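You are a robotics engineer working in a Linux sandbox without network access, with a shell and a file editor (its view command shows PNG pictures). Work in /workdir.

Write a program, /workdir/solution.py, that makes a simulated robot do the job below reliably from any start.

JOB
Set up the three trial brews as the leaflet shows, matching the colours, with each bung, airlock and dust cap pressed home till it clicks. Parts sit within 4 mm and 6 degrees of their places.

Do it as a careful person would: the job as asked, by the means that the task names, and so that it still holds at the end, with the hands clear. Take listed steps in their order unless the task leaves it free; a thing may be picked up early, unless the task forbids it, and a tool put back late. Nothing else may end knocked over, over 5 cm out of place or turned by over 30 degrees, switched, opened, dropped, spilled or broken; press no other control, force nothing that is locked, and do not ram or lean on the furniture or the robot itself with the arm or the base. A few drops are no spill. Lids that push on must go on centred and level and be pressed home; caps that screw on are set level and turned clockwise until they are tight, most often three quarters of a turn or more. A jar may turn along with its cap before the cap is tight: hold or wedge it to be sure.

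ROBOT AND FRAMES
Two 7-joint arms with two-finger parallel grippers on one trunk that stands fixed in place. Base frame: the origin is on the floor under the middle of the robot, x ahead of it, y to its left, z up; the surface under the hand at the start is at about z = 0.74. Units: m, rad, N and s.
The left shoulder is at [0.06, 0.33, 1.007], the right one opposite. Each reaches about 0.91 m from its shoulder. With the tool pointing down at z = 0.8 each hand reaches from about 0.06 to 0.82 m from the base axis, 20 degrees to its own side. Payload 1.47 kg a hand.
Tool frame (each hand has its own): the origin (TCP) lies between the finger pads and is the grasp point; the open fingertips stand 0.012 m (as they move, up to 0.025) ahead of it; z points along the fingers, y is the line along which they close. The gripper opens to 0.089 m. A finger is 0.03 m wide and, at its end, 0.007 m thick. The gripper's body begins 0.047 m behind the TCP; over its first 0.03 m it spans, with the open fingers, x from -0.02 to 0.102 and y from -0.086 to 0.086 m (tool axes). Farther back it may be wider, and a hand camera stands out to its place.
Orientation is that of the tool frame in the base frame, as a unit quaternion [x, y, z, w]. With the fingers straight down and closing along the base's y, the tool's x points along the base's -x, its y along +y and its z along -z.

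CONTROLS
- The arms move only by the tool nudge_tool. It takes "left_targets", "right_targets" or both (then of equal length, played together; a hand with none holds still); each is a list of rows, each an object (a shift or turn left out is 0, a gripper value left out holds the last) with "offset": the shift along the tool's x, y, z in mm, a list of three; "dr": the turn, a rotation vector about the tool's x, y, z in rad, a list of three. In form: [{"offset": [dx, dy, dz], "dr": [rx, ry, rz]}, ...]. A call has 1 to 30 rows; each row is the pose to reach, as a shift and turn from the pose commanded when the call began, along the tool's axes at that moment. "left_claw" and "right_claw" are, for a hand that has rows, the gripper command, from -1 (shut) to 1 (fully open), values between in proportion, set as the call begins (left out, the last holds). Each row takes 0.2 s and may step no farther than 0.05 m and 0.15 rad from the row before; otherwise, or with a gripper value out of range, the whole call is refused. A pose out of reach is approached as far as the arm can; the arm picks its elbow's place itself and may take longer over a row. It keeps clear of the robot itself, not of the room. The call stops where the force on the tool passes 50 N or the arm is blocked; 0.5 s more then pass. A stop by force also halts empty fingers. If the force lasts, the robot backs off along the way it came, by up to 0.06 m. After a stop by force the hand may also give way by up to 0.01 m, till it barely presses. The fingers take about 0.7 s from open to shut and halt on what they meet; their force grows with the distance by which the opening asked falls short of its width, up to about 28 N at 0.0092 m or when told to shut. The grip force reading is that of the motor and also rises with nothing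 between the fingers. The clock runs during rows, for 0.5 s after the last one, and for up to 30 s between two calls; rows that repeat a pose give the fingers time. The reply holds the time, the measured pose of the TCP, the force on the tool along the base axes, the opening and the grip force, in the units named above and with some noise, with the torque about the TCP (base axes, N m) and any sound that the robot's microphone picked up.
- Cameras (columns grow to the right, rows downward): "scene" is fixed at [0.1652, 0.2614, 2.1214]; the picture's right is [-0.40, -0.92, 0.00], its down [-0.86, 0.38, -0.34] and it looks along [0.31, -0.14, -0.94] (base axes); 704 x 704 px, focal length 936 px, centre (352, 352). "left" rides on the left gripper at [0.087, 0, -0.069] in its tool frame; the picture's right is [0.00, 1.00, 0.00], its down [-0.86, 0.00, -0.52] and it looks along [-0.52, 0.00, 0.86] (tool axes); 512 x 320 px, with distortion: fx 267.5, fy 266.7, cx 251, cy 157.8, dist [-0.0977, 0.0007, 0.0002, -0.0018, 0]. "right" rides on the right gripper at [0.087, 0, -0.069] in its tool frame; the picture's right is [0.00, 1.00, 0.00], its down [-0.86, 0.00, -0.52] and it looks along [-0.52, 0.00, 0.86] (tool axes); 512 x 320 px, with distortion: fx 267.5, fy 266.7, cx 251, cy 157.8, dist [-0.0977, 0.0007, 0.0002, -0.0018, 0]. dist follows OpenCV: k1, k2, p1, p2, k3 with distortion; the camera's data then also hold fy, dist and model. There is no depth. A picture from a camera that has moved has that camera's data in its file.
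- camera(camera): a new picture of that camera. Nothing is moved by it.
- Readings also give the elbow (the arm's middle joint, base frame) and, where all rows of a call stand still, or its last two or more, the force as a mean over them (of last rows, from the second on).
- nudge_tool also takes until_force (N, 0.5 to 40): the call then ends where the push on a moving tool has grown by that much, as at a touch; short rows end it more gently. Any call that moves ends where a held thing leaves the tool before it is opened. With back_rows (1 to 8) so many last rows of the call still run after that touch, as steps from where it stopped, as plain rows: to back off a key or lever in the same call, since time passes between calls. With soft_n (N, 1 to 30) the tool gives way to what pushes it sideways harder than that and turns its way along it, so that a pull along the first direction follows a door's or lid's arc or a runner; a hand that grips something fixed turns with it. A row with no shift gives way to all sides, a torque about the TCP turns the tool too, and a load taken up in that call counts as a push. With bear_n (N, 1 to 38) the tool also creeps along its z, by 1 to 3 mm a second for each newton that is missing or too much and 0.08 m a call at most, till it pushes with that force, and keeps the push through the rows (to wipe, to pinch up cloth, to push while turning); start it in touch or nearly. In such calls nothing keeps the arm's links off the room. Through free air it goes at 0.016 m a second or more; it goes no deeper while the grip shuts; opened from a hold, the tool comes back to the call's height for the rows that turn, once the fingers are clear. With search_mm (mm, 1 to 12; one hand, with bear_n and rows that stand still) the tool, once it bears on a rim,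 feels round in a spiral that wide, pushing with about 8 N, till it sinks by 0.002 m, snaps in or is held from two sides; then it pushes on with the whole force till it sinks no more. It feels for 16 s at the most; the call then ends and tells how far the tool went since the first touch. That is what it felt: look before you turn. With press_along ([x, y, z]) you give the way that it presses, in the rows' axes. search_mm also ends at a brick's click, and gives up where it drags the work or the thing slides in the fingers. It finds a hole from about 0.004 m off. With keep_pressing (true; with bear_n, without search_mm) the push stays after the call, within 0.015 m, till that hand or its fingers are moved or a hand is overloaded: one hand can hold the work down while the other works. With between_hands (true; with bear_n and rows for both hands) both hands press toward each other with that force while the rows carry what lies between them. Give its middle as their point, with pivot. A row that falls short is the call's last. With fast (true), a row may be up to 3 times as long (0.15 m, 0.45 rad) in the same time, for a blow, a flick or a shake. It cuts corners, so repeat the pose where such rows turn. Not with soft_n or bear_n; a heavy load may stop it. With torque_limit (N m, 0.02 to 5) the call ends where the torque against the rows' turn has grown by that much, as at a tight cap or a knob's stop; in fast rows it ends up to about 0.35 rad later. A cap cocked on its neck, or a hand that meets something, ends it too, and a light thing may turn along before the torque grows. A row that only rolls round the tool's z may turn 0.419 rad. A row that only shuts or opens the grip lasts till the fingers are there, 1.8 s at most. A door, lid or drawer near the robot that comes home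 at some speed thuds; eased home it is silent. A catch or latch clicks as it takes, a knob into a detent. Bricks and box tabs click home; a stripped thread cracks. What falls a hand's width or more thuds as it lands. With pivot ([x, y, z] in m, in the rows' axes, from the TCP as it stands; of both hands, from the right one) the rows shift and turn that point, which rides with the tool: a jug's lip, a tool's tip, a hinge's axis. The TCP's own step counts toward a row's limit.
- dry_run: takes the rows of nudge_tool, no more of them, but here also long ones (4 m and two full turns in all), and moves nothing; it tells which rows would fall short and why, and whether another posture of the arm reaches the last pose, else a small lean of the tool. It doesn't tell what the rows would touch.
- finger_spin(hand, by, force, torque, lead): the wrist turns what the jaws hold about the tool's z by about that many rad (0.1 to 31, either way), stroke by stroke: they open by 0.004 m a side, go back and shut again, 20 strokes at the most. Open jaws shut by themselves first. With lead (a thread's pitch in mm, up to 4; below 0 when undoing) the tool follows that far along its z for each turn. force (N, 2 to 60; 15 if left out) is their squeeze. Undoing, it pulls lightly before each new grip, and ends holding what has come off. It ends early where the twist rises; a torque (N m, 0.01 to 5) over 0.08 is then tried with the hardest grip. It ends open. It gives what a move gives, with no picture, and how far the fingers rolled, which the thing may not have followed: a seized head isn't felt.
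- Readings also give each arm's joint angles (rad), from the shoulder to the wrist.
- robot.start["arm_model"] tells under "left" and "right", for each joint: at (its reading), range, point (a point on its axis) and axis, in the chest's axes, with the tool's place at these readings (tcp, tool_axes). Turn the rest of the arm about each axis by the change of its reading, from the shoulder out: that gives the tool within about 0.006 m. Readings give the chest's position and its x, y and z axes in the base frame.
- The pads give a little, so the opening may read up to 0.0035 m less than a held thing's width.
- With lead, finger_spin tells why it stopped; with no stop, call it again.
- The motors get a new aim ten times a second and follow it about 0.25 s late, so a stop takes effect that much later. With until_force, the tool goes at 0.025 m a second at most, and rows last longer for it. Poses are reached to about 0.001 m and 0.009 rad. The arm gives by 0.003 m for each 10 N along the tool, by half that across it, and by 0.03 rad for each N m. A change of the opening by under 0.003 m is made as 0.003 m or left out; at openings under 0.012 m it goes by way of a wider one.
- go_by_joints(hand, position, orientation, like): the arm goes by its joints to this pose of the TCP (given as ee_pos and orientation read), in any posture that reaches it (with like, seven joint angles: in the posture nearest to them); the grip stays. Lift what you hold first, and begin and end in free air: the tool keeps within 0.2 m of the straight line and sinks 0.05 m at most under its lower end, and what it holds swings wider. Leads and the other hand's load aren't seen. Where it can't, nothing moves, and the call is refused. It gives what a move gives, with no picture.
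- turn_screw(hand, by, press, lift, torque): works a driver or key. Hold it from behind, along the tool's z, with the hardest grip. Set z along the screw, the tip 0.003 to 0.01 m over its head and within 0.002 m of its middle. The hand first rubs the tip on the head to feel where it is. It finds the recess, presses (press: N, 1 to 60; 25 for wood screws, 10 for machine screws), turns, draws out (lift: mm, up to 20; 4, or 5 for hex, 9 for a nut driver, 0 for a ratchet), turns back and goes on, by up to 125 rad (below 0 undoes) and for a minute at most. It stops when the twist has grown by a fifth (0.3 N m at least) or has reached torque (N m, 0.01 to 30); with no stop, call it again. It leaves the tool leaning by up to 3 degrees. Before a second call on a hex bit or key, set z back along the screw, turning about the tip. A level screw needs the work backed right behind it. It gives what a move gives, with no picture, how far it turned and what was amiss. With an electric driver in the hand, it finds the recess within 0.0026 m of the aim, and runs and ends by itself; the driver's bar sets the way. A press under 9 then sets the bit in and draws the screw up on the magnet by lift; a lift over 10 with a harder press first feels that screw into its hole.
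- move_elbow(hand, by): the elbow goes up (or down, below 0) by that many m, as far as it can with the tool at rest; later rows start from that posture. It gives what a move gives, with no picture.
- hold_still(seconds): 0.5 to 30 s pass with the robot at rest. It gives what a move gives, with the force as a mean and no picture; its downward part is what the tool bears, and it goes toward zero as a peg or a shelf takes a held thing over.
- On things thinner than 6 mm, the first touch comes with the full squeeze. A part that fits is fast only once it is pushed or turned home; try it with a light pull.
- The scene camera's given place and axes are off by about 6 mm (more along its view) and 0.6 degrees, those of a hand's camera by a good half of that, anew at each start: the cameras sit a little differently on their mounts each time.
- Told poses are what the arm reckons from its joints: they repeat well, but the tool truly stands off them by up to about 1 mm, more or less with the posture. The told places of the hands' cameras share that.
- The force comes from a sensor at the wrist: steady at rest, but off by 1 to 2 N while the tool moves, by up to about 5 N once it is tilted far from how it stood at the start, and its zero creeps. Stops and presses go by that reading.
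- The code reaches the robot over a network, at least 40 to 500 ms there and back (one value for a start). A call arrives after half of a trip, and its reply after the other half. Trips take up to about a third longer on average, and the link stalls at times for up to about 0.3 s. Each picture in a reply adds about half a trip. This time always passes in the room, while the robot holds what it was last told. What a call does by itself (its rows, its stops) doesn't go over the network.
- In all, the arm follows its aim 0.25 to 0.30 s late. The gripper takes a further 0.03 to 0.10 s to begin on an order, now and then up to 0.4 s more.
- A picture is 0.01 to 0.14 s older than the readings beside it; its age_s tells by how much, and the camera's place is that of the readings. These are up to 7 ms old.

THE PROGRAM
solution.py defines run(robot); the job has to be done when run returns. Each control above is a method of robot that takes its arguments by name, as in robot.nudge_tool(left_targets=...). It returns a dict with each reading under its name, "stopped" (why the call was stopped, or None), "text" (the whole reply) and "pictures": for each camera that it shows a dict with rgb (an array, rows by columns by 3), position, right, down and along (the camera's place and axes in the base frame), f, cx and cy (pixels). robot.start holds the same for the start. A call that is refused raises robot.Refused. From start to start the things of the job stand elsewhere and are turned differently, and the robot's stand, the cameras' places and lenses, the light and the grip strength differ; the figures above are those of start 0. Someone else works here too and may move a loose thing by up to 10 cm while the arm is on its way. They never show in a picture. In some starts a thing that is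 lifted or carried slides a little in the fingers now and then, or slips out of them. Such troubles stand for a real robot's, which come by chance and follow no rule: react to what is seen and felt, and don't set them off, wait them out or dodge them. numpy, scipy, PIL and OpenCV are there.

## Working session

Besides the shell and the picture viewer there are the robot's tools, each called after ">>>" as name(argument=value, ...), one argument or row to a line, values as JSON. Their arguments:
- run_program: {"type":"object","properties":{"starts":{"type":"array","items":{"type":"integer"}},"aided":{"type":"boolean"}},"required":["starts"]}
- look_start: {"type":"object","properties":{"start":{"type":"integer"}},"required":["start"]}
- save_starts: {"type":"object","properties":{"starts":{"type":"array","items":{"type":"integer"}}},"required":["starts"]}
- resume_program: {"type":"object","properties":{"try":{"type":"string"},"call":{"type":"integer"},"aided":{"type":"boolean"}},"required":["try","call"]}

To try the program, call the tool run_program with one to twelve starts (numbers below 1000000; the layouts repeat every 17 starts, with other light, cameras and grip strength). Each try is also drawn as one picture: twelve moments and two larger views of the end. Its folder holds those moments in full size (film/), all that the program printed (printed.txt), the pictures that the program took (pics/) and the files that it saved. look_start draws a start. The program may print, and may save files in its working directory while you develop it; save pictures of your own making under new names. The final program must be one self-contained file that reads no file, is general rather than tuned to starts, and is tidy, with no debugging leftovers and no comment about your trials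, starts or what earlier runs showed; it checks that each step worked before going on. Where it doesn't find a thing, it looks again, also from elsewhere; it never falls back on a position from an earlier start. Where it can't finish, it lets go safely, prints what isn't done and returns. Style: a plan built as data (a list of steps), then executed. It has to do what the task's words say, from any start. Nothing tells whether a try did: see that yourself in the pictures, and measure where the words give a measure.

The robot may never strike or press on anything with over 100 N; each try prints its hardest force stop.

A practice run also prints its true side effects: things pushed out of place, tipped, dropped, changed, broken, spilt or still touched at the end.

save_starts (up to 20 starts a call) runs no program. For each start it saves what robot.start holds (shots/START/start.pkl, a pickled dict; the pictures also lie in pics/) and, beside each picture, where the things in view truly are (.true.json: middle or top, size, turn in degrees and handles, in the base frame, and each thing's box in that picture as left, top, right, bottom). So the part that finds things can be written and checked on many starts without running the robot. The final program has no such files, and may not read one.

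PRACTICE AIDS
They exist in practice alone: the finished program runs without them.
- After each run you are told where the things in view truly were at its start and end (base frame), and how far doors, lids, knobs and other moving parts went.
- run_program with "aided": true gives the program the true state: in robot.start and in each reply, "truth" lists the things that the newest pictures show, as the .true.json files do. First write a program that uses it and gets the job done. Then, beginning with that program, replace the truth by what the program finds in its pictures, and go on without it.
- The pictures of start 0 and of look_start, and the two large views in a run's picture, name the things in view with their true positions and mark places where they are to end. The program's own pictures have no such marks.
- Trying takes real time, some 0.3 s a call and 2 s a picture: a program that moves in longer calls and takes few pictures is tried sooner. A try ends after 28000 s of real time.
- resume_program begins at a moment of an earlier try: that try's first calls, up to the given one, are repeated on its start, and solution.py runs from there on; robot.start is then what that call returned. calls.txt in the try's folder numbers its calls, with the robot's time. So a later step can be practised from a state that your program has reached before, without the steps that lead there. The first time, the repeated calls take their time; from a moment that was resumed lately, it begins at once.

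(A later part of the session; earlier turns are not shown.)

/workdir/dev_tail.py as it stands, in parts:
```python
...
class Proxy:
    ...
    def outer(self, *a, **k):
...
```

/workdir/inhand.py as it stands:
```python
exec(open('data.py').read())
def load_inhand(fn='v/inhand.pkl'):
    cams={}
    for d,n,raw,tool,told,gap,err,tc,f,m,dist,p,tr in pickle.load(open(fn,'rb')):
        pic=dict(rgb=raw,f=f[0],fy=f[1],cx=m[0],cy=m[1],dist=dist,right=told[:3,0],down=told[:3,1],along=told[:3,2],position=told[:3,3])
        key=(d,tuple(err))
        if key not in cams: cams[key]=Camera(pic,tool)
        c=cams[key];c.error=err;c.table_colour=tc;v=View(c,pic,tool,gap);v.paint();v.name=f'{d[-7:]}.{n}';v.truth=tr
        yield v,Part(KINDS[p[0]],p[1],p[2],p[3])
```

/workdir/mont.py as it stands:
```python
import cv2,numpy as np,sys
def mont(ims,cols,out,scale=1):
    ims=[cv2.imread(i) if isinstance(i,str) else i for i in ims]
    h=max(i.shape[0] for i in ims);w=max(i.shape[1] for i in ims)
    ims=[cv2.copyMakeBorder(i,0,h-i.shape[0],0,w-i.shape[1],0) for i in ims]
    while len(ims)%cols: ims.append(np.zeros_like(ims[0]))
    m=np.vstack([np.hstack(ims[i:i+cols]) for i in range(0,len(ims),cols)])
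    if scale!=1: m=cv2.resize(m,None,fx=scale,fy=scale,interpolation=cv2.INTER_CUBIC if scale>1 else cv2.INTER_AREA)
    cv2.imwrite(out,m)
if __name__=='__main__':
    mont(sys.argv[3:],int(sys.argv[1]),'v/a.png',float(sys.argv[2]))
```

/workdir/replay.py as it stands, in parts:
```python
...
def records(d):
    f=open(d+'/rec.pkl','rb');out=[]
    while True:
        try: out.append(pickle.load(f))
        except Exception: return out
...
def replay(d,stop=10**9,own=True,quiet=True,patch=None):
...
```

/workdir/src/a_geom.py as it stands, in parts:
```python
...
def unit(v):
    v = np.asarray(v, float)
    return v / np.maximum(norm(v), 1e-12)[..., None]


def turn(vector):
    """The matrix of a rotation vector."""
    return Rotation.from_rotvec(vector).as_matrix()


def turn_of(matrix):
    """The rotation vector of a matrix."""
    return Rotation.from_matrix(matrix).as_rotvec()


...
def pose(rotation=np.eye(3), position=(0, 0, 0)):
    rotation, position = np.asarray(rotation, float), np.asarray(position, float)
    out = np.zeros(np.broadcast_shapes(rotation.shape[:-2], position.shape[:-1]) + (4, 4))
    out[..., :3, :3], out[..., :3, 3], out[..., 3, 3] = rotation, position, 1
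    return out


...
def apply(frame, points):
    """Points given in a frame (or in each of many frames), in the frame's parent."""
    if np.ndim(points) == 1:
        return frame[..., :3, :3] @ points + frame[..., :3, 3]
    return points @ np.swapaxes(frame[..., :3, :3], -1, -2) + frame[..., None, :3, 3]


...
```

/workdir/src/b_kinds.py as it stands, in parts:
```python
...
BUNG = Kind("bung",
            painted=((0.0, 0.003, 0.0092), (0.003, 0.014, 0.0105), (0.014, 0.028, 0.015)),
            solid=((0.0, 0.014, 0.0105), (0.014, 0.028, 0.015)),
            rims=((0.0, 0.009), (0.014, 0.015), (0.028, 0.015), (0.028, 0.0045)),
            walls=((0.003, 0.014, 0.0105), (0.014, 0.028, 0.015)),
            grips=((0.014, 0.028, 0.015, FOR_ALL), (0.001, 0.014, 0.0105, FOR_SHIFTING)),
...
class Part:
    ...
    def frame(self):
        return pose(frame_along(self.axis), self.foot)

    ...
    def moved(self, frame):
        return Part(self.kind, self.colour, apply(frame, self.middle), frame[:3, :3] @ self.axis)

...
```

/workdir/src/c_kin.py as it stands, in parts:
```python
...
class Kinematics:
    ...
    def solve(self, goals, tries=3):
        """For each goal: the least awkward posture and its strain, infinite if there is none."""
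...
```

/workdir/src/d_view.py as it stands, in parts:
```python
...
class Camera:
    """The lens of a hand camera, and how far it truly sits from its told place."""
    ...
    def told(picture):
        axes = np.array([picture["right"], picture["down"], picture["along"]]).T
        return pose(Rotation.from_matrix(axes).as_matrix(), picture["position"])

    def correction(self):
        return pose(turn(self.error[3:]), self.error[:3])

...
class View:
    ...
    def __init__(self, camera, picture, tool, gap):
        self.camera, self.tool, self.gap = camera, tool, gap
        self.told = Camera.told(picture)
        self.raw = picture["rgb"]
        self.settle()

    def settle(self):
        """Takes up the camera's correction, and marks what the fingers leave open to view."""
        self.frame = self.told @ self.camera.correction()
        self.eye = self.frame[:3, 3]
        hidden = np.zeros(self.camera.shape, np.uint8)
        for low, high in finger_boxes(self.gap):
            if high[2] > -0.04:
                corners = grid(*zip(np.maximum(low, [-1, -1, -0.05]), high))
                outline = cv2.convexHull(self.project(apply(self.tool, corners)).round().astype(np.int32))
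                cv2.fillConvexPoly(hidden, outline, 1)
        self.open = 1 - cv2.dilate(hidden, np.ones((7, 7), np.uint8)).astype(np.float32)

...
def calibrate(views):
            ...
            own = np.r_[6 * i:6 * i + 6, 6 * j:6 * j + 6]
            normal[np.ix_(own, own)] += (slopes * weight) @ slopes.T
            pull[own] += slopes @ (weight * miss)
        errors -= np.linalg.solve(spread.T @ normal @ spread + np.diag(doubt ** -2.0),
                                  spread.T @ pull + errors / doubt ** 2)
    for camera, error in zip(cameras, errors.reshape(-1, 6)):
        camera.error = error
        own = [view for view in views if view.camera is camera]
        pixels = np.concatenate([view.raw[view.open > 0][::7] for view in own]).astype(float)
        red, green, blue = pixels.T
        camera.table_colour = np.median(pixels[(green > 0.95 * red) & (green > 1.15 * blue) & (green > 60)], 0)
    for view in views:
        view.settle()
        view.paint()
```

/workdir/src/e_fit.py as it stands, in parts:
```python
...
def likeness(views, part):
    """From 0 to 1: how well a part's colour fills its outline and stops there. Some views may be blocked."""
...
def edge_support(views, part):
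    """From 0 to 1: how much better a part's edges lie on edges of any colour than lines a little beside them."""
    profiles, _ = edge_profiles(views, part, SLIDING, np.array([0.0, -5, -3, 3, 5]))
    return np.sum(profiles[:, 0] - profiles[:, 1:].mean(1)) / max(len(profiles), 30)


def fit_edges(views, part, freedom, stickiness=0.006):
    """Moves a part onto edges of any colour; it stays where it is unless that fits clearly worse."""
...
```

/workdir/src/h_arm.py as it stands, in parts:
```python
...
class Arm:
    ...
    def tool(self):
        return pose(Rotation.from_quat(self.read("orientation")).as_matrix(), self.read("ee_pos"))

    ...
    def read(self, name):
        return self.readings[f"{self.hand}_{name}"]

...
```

View /workdir/v/a.png

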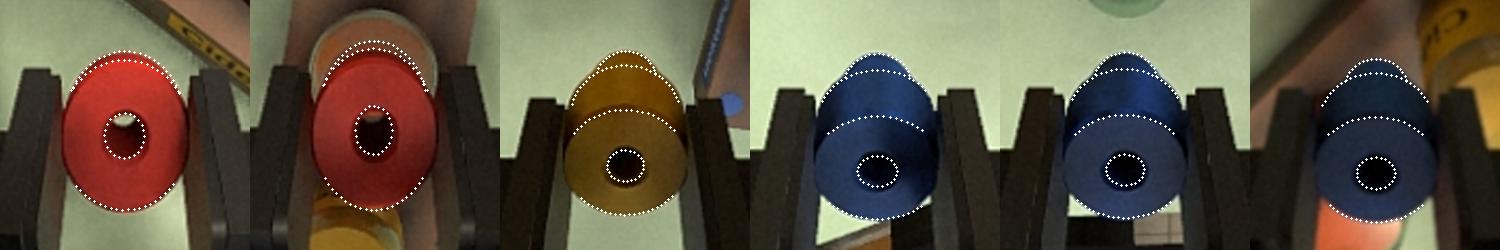

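```bash
cd /workdir && cat > t3.py <<'E'
exec(open('inhand.py').read())
for v,h in load_inhand():
    if 'start5' in v.name or 'start10.1' in v.name:
        M=np.linalg.inv(v.tool)@v.told;print(v.name,(1000*M[:3,3]).round(1),(1000*turn_of(v.camera.on_tool[:3,:3].T@M[:3,:3])).round(1))
E
python3 t3.py | tail -18; cat runs/015_start5/pics/262_right.json; sed -n 258,266p runs/015_start5/calls.txt;  python3 - <<'E'
exec(open('/workdir/replay.py').read())
R=records('/workdir/runs/015_start5')
for n,k,r in R[256:265]: print(n,r.get('clock'),r.get('right_ee_pos'),r.get('right_orientation'),k.get('position'),{h:(p['position'],p['age_s']) for h,p in r['pictures'].items()})
E
```

```text
_start5.67 [ 85.7   0.2 -68.5] [0. 0. 0.]
_start5.72 [ 85.5   0.2 -69.1] [ 1.9 -0.9 -2.2]
_start5.77 [ 85.8  -0.1 -68.7] [ 1.6 -0.2 -1.9]
_start5.111 [ 87.9   0.6 -69.9] [0. 0. 0.]
_start5.115 [ 88.   -0.  -69.6] [-1.4  0.5 -0.3]
_start5.119 [ 88.1   0.2 -69.7] [-1.2  0.   0.5]
_start5.146 [ 85.8   0.3 -68.1] [-0.3 -0.3 -0.8]
_start5.150 [ 86.    0.3 -68.6] [ 0.8 -0.7 -1.1]
_start5.154 [ 85.6  -0.1 -68.4] [ 0.6  0.6 -1.9]
_start5.179 [ 87.5  -0.4 -70.4] [ 0.1 -0.3 -0.2]
_start5.183 [ 87.5   0.2 -70.3] [-1.   0.2 -0.6]
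_start5.186 [ 87.7  -0.2 -70. ] [-0.1 -0.6  1.1]
_start5.258 [ 87.4  -0.4 -70.2] [-1.4  0.4  1.1]
_start5.261 [ 87.6   0.8 -69.9] [-0.9 -0.6 -0.5]
_start5.264 [ 87.6   0.2 -70.2] [0.2 2.5 1.1]
_start5.349 [ 86.7   1.1 -70. ] [-0.9  0.3  0.9]
_start5.353 [ 87.8   0.  -69.9] [-1.3  0.1 -0.9]
_start5.356 [ 88.1  -0.2 -70.2] [-1.3  0.7 -0. ]
258 357.7 s camera
259 359.6 s go_by_joints
260 360.7 s hold_still
261 360.8 s camera
262 362.0 s go_by_joints
263 363.0 s hold_still
264 363.1 s camera
265 365.3 s nudge_tool
266 366.1 s nudge_tool
go_by_joints 356.6 [0.5652, -0.1875, 0.956] [0.966, -0.257, 0.0, -0.002] [0.564879337412677, -0.1868458145581715, 0.9563204922535455] {}
hold_still 357.6 [0.5652, -0.1874, 0.956] [0.966, -0.257, 0.0, -0.002] None {}
camera None None None None {'right': (array([ 0.6412, -0.2308,  1.0261]), 0.037)}
go_by_joints 359.6 [0.5631, 0.0259, 1.0027] [0.966, 0.258, 0.0, 0.003] [0.5630134814222778, 0.026176268043985207, 1.0026633957882118] {}
hold_still 360.7 [0.5631, 0.0257, 1.0028] [0.966, 0.257, 0.0, 0.003] None {}
camera None None None None {'right': (array([0.6394, 0.0689, 1.0726]), 0.044)}
go_by_joints 362.0 [0.6233, -0.0923, 0.9978] [0.985, 0.17, -0.011, 0.01] [0.623621179943258, -0.09194620599421305, 0.9976072194314027] {}
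hold_still 363.0 [0.6234, -0.0927, 0.9975] [0.985, 0.17, -0.011, 0.01] None {}
camera None None None None {'right': (array([ 0.7073, -0.0619,  1.0655]), 0.023)}cat: runs/015_start5/pics/262_right.json: No such file or directory
```

```bash
cd /workdir && python3 - <<'E'
s=open('src/d_view.py').read()
s=s.replace('''        self.frame = self.told @ self.camera.correction()
        self.eye = self.frame[:3, 3]
''','''        self.frame, self.tool = self.told @ self.camera.correction(), self.told @ np.linalg.inv(self.camera.on_tool)
        self.eye = self.frame[:3, 3]
''')
s=s.replace('''        self.camera, self.tool, self.gap = camera, tool, gap
        self.told = Camera.told(picture)
        self.raw = picture["rgb"]
''','''        self.camera, self.gap, self.raw = camera, gap, picture["rgb"]
        self.told = Camera.told(picture)
        self.on_tool = np.linalg.inv(tool) @ self.told
''')
s=s.replace('''        pixels = np.concatenate([view.raw[view.open > 0][::7]''','''        mounts = np.array([view.on_tool for view in own])
        camera.on_tool = pose(Rotation.from_matrix(mounts[:, :3, :3]).mean().as_matrix(), mounts[:, :3, 3].mean(0))
        pixels = np.concatenate([view.raw[view.open > 0][::7]''')
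open('src/d_view.py','w').write(s)
E
cat > t3.py <<'E'
exec(open('inhand.py').read())
def squashed(view,middle,S):
    view=copy.copy(view);view.eye=middle+np.linalg.solve(S,view.eye-middle);view.frame=pose(S.T@view.frame[:3,:3],view.eye);return view
def fit_in_hand(view,held):
    part,jaws=held.moved(view.tool),view.tool[:3,1]
    if part.kind==BUNG: view=squashed(view,part.middle,np.eye(3)+(min(view.gap/0.0305,1)-1)*np.outer(jaws,jaws))
    sight=unit(part.middle-view.eye);across=np.cross(jaws,sight)
    lever=part.middle-apply(view.tool,np.array([0,0,0.012]))
    def fr(a,s,p): return np.array([np.r_[a*across,0,0,0],np.r_[0.0005*jaws,0,0,0],np.r_[s*sight,0,0,0],np.r_[np.cross(p*jaws,lever),np.cross(p*jaws,part.axis)]])
    t=fit_edges([view],part,fr(0.0015,0,0.02)[[0,1,3]]);l=fit_edges([view],part,fr(0.006,0.005,0.15),0.003)
    return [(f.moved(np.linalg.inv(view.tool)),edge_support([view],f),likeness([view],f)) for f in (t,l)]
def show(f,h):
    return f'{(1000*(f[0].foot-h.foot)).round(1)} {np.degrees(np.cross(h.axis,f[0].axis)[1]):.1f} s{f[1]:.2f}'
V=list(load_inhand())
for c in {id(v.camera):v.camera for v,h in V}.values():
    M=np.array([v.on_tool for v,h in V if v.camera is c]);c.on_tool=pose(Rotation.from_matrix(M[:,:3,:3]).mean().as_matrix(),M[:,:3,3].mean(0))
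for v,h in V[::2]:
    v.settle()
    if abs(h.axis[1])>0.5: continue
    t,l=fit_in_hand(v,h)
    h2=h.moved(pose(turn((0,0.08,0)),0.004*(np.array([0,0,1])@v.tool[:3,:3])));t2,l2=fit_in_hand(v,h2)
    print(v.name[5:],str(h)[:10].ljust(10),f'L{t[2]:.2f}',show(t,h),'|',show(l,h),'|| slid',f'{t2[1]:.2f}',show(l2,h))
E
python3 t3.py
```

```text
t9.61 red bottle L0.61 [ 3.7 -0.2  2.8] 0.9 s0.25 | [ 3.7 -0.1  2.3] 0.7 s0.24 || slid 0.16 [ 3.8 -0.3  2.4] 0.8 s0.25
t9.69 red bottle L0.47 [3.3 0.  2.5] 0.7 s0.21 | [ 6.3  0.1 -5.3] -0.2 s0.30 || slid 0.18 [ 6.3 -0.1 -5.2] -0.2 s0.30
t9.101 yellow bot L0.74 [-0.3  0.   0.1] -0.3 s0.27 | [-0.9  0.  -0.1] -0.7 s0.27 || slid 0.16 [-0.9  0.1 -0.3] -0.8 s0.27
t9.149 blue bottl L0.65 [ 1.6 -0.1  1.3] -0.1 s0.27 | [ 1.5 -0.1  0.7] -0.3 s0.26 || slid 0.18 [1.5 0.  1. ] -0.2 s0.26
t9.156 blue bottl L0.57 [ 1.8 -0.1  1.3] 0.1 s0.24 | [ 1.8 -0.1  1.5] 0.1 s0.24 || slid 0.13 [2.1 0.  1.1] 0.0 s0.24
t9.188 red bung   L0.65 [ 0.8 -0.1  1. ] -0.9 s0.47 | [ 0.6 -0.2 -1.1] -5.9 s0.49 || slid 0.32 [ 0.7 -0.1 -1.1] -5.8 s0.49
t9.219 yellow bun L0.79 [0.6 0.2 1.2] -1.3 s0.39 | [-1.2  0.   2.9] -2.0 s0.41 || slid 0.21 [-1.1  0.1  3.9] 1.7 s0.36
t9.226 yellow bun L0.82 [1.8 0.  0.5] 1.9 s0.35 | [0.6 0.1 2.3] 2.3 s0.37 || slid 0.25 [ 1.  -0.3  1.6] 2.0 s0.36
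t9.269 blue bung  L0.79 [ 0.4 -0.   1.3] -2.1 s0.46 | [-0.4 -0.1  1.9] -2.4 s0.47 || slid 0.24 [-0.9 -0.1  2.4] -2.6 s0.47
t9.311 blue airlo L0.36 [-0.3 -0.1 -1.3] -1.0 s0.39 | [-1.6 -0.1 -1.2] -2.1 s0.40 || slid 0.39 [-1.6 -0.1 -1.1] -2.0 s0.41
t9.318 blue airlo L0.69 [-0.4 -0.1 -0.7] -0.1 s0.38 | [-1.  -0.1 -1.4] -1.7 s0.39 || slid 0.14 [ 0.1 -0.1 -1.1] 0.0 s0.38
t9.373 red airloc L0.57 [0.7 0.1 0.9] 0.4 s0.32 | [-0.2  0.1  1.2] -0.1 s0.33 || slid 0.31 [-0.3  0.2  1.5] 0.0 s0.34
t9.381 red airloc L0.45 [0.6 0.1 0.7] 0.2 s0.27 | [-1.9 -0.1  1.3] -2.1 s0.28 || slid 0.28 [2.7 0.2 1.5] 3.3 s0.29
t9.426 yellow air L0.37 [ 0.4 -0.   0.5] 0.2 s0.34 | [0.2 0.  0.9] 0.2 s0.33 || slid 0.30 [ 0.2 -0.   0.7] 0.2 s0.33
t9.461 red dust c L0.95 [0.2 0.  0.2] -0.1 s0.49 | [ 0.1  0.1 -0.4] -7.4 s0.56 || slid 0.29 [ 0.2  0.1 -0.5] -7.2 s0.55
t9.469 red dust c L0.82 [ 0.2 -0.   0.2] -0.1 s0.33 | [-7.3 -0.2  3.7] -8.9 s0.46 || slid 0.19 [-7.5 -0.1  3.8] -9.9 s0.48
t9.503 yellow dus L0.89 [0.4 0.1 0.4] 0.1 s0.59 | [-0.7  0.1  1.4] -0.6 s0.61 || slid 0.48 [-0.9  0.1  1.6] -0.9 s0.60
t9.535 blue dust  L0.90 [1.1 0.  0.5] 2.6 s0.45 | [ 2.1  0.1 -0.5] 3.1 s0.47 || slid 0.46 [ 2.4  0.1 -0.7] 3.4 s0.47
t9.542 blue dust  L0.48 [1.1 0.  0.5] 2.0 s0.63 | [ 1.9  0.1 -0.3] 2.6 s0.65 || slid 0.61 [ 2.5 -0.  -0.8] 3.2 s0.64
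10.60 red bottle L0.59 [3.1 0.3 1.1] 1.2 s0.22 | [3.6 0.2 0.4] 1.2 s0.22 || slid 0.12 [3.4 0.3 0.5] 1.1 s0.23
10.91 yellow bot L0.71 [ 0.8 -0.   0. ] 0.6 s0.25 | [ 1.1  0.  -0.1] 0.7 s0.25 || slid 0.21 [ 1.2  0.1 -0.6] 0.6 s0.25
10.99 yellow bot L0.64 [3.4 0.  0.6] 1.9 s0.20 | [ 3.7 -0.   1.2] 2.2 s0.20 || slid 0.12 [ 6.8 -0.2  3.4] 5.0 s0.20
10.134 blue bottl L0.55 [ 2.8 -0.   1.6] 1.5 s0.19 | [-9.9 -0.1 -9.2] -8.2 s0.20 || slid 0.14 [-9.7  0.3 -8.7] -8.0 s0.20
10.172 blue bung  L0.71 [ 0. -0. -0.] 0.1 s0.28 | [-1.7 -0.1  2.8] 1.8 s0.34 || slid 0.18 [-2.1  0.2  3.6] 2.1 s0.34
10.180 blue bung  L0.78 [ 0.   0.  -0.1] 0.2 s0.39 | [-1.2  0.   1.8] 1.3 s0.45 || slid 0.29 [-1.5  0.1  2.2] 1.3 s0.45
10.229 red bung   L0.50 [ 0.2 -0.1  0.6] -1.0 s0.33 | [-2.1  0.1  2.5] -2.3 s0.36 || slid 0.20 [-2.5  0.2  3.1] -2.0 s0.37
10.285 yellow bun L0.75 [0.4 0.1 0.2] 0.2 s0.42 | [-0.   0.   1.2] 1.1 s0.45 || slid 0.31 [-0.8 -0.   2. ] 0.9 s0.45
10.293 yellow bun L0.78 [0.4 0.1 0.2] 0.3 s0.42 | [-0.3  0.1  1.6] 1.2 s0.44 || slid 0.30 [-0.2  0.   1.5] 1.2 s0.44
t5.72 red bottle L0.43 [1.3 0.8 0.6] 1.1 s0.24 | [-8.1  0.4 -8.2] -6.6 s0.22 || slid 0.24 [ 2.1  0.5 -1.5] 0.6 s0.25
t5.111 yellow bot L0.76 [2.9 0.6 1.7] 0.4 s0.25 | [ 3.4  0.7 -0.1] -0.0 s0.27 || slid 0.16 [3.1 0.6 0.5] 0.1 s0.27
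t5.119 yellow bot L0.67 [3.2 0.7 1.7] 0.6 s0.19 | [3.5 0.8 0.4] 0.2 s0.21 || slid 0.09 [3.7 1.  0.7] 0.4 s0.21
t5.150 blue bottl L0.65 [0.1 0.2 0.1] 0.0 s0.24 | [ 0.5  0.6 -1.9] -0.3 s0.27 || slid 0.25 [ 0.4  0.4 -2.1] -0.5 s0.27
t5.179 red bung   L0.61 [1.5 0.8 0.4] 1.9 s0.41 | [-0.5  0.8  3.1] 2.4 s0.43 || slid 0.28 [-0.1  0.9  2. ] 1.7 s0.43
t5.186 red bung   L0.72 [1.3 1.1 0.4] 1.6 s0.46 | [0.2 1.1 1.6] 1.5 s0.47 || slid 0.35 [0.1 0.9 1.8] 1.7 s0.47
t5.261 yellow bun L0.73 [ 0.5  1.2 -0.2] 1.5 s0.40 | [-1.1  1.2  1.7] 1.5 s0.42 || slid 0.24 [-0.9  0.8  1.3] 1.5 s0.40
t5.349 blue bung  L0.62 [0.1 0.6 0.5] -0.9 s0.39 | [-1.7  0.7  2.2] -1.6 s0.42 || slid 0.26 [-0.6  1.   2. ] 2.0 s0.42
t5.356 blue bung  L0.72 [0.6 0.9 0.1] 1.0 s0.44 | [-0.1  1.2  1. ] 1.3 s0.45 || slid 0.32 [-0.1  1.1  1. ] 1.1 s0.45
```

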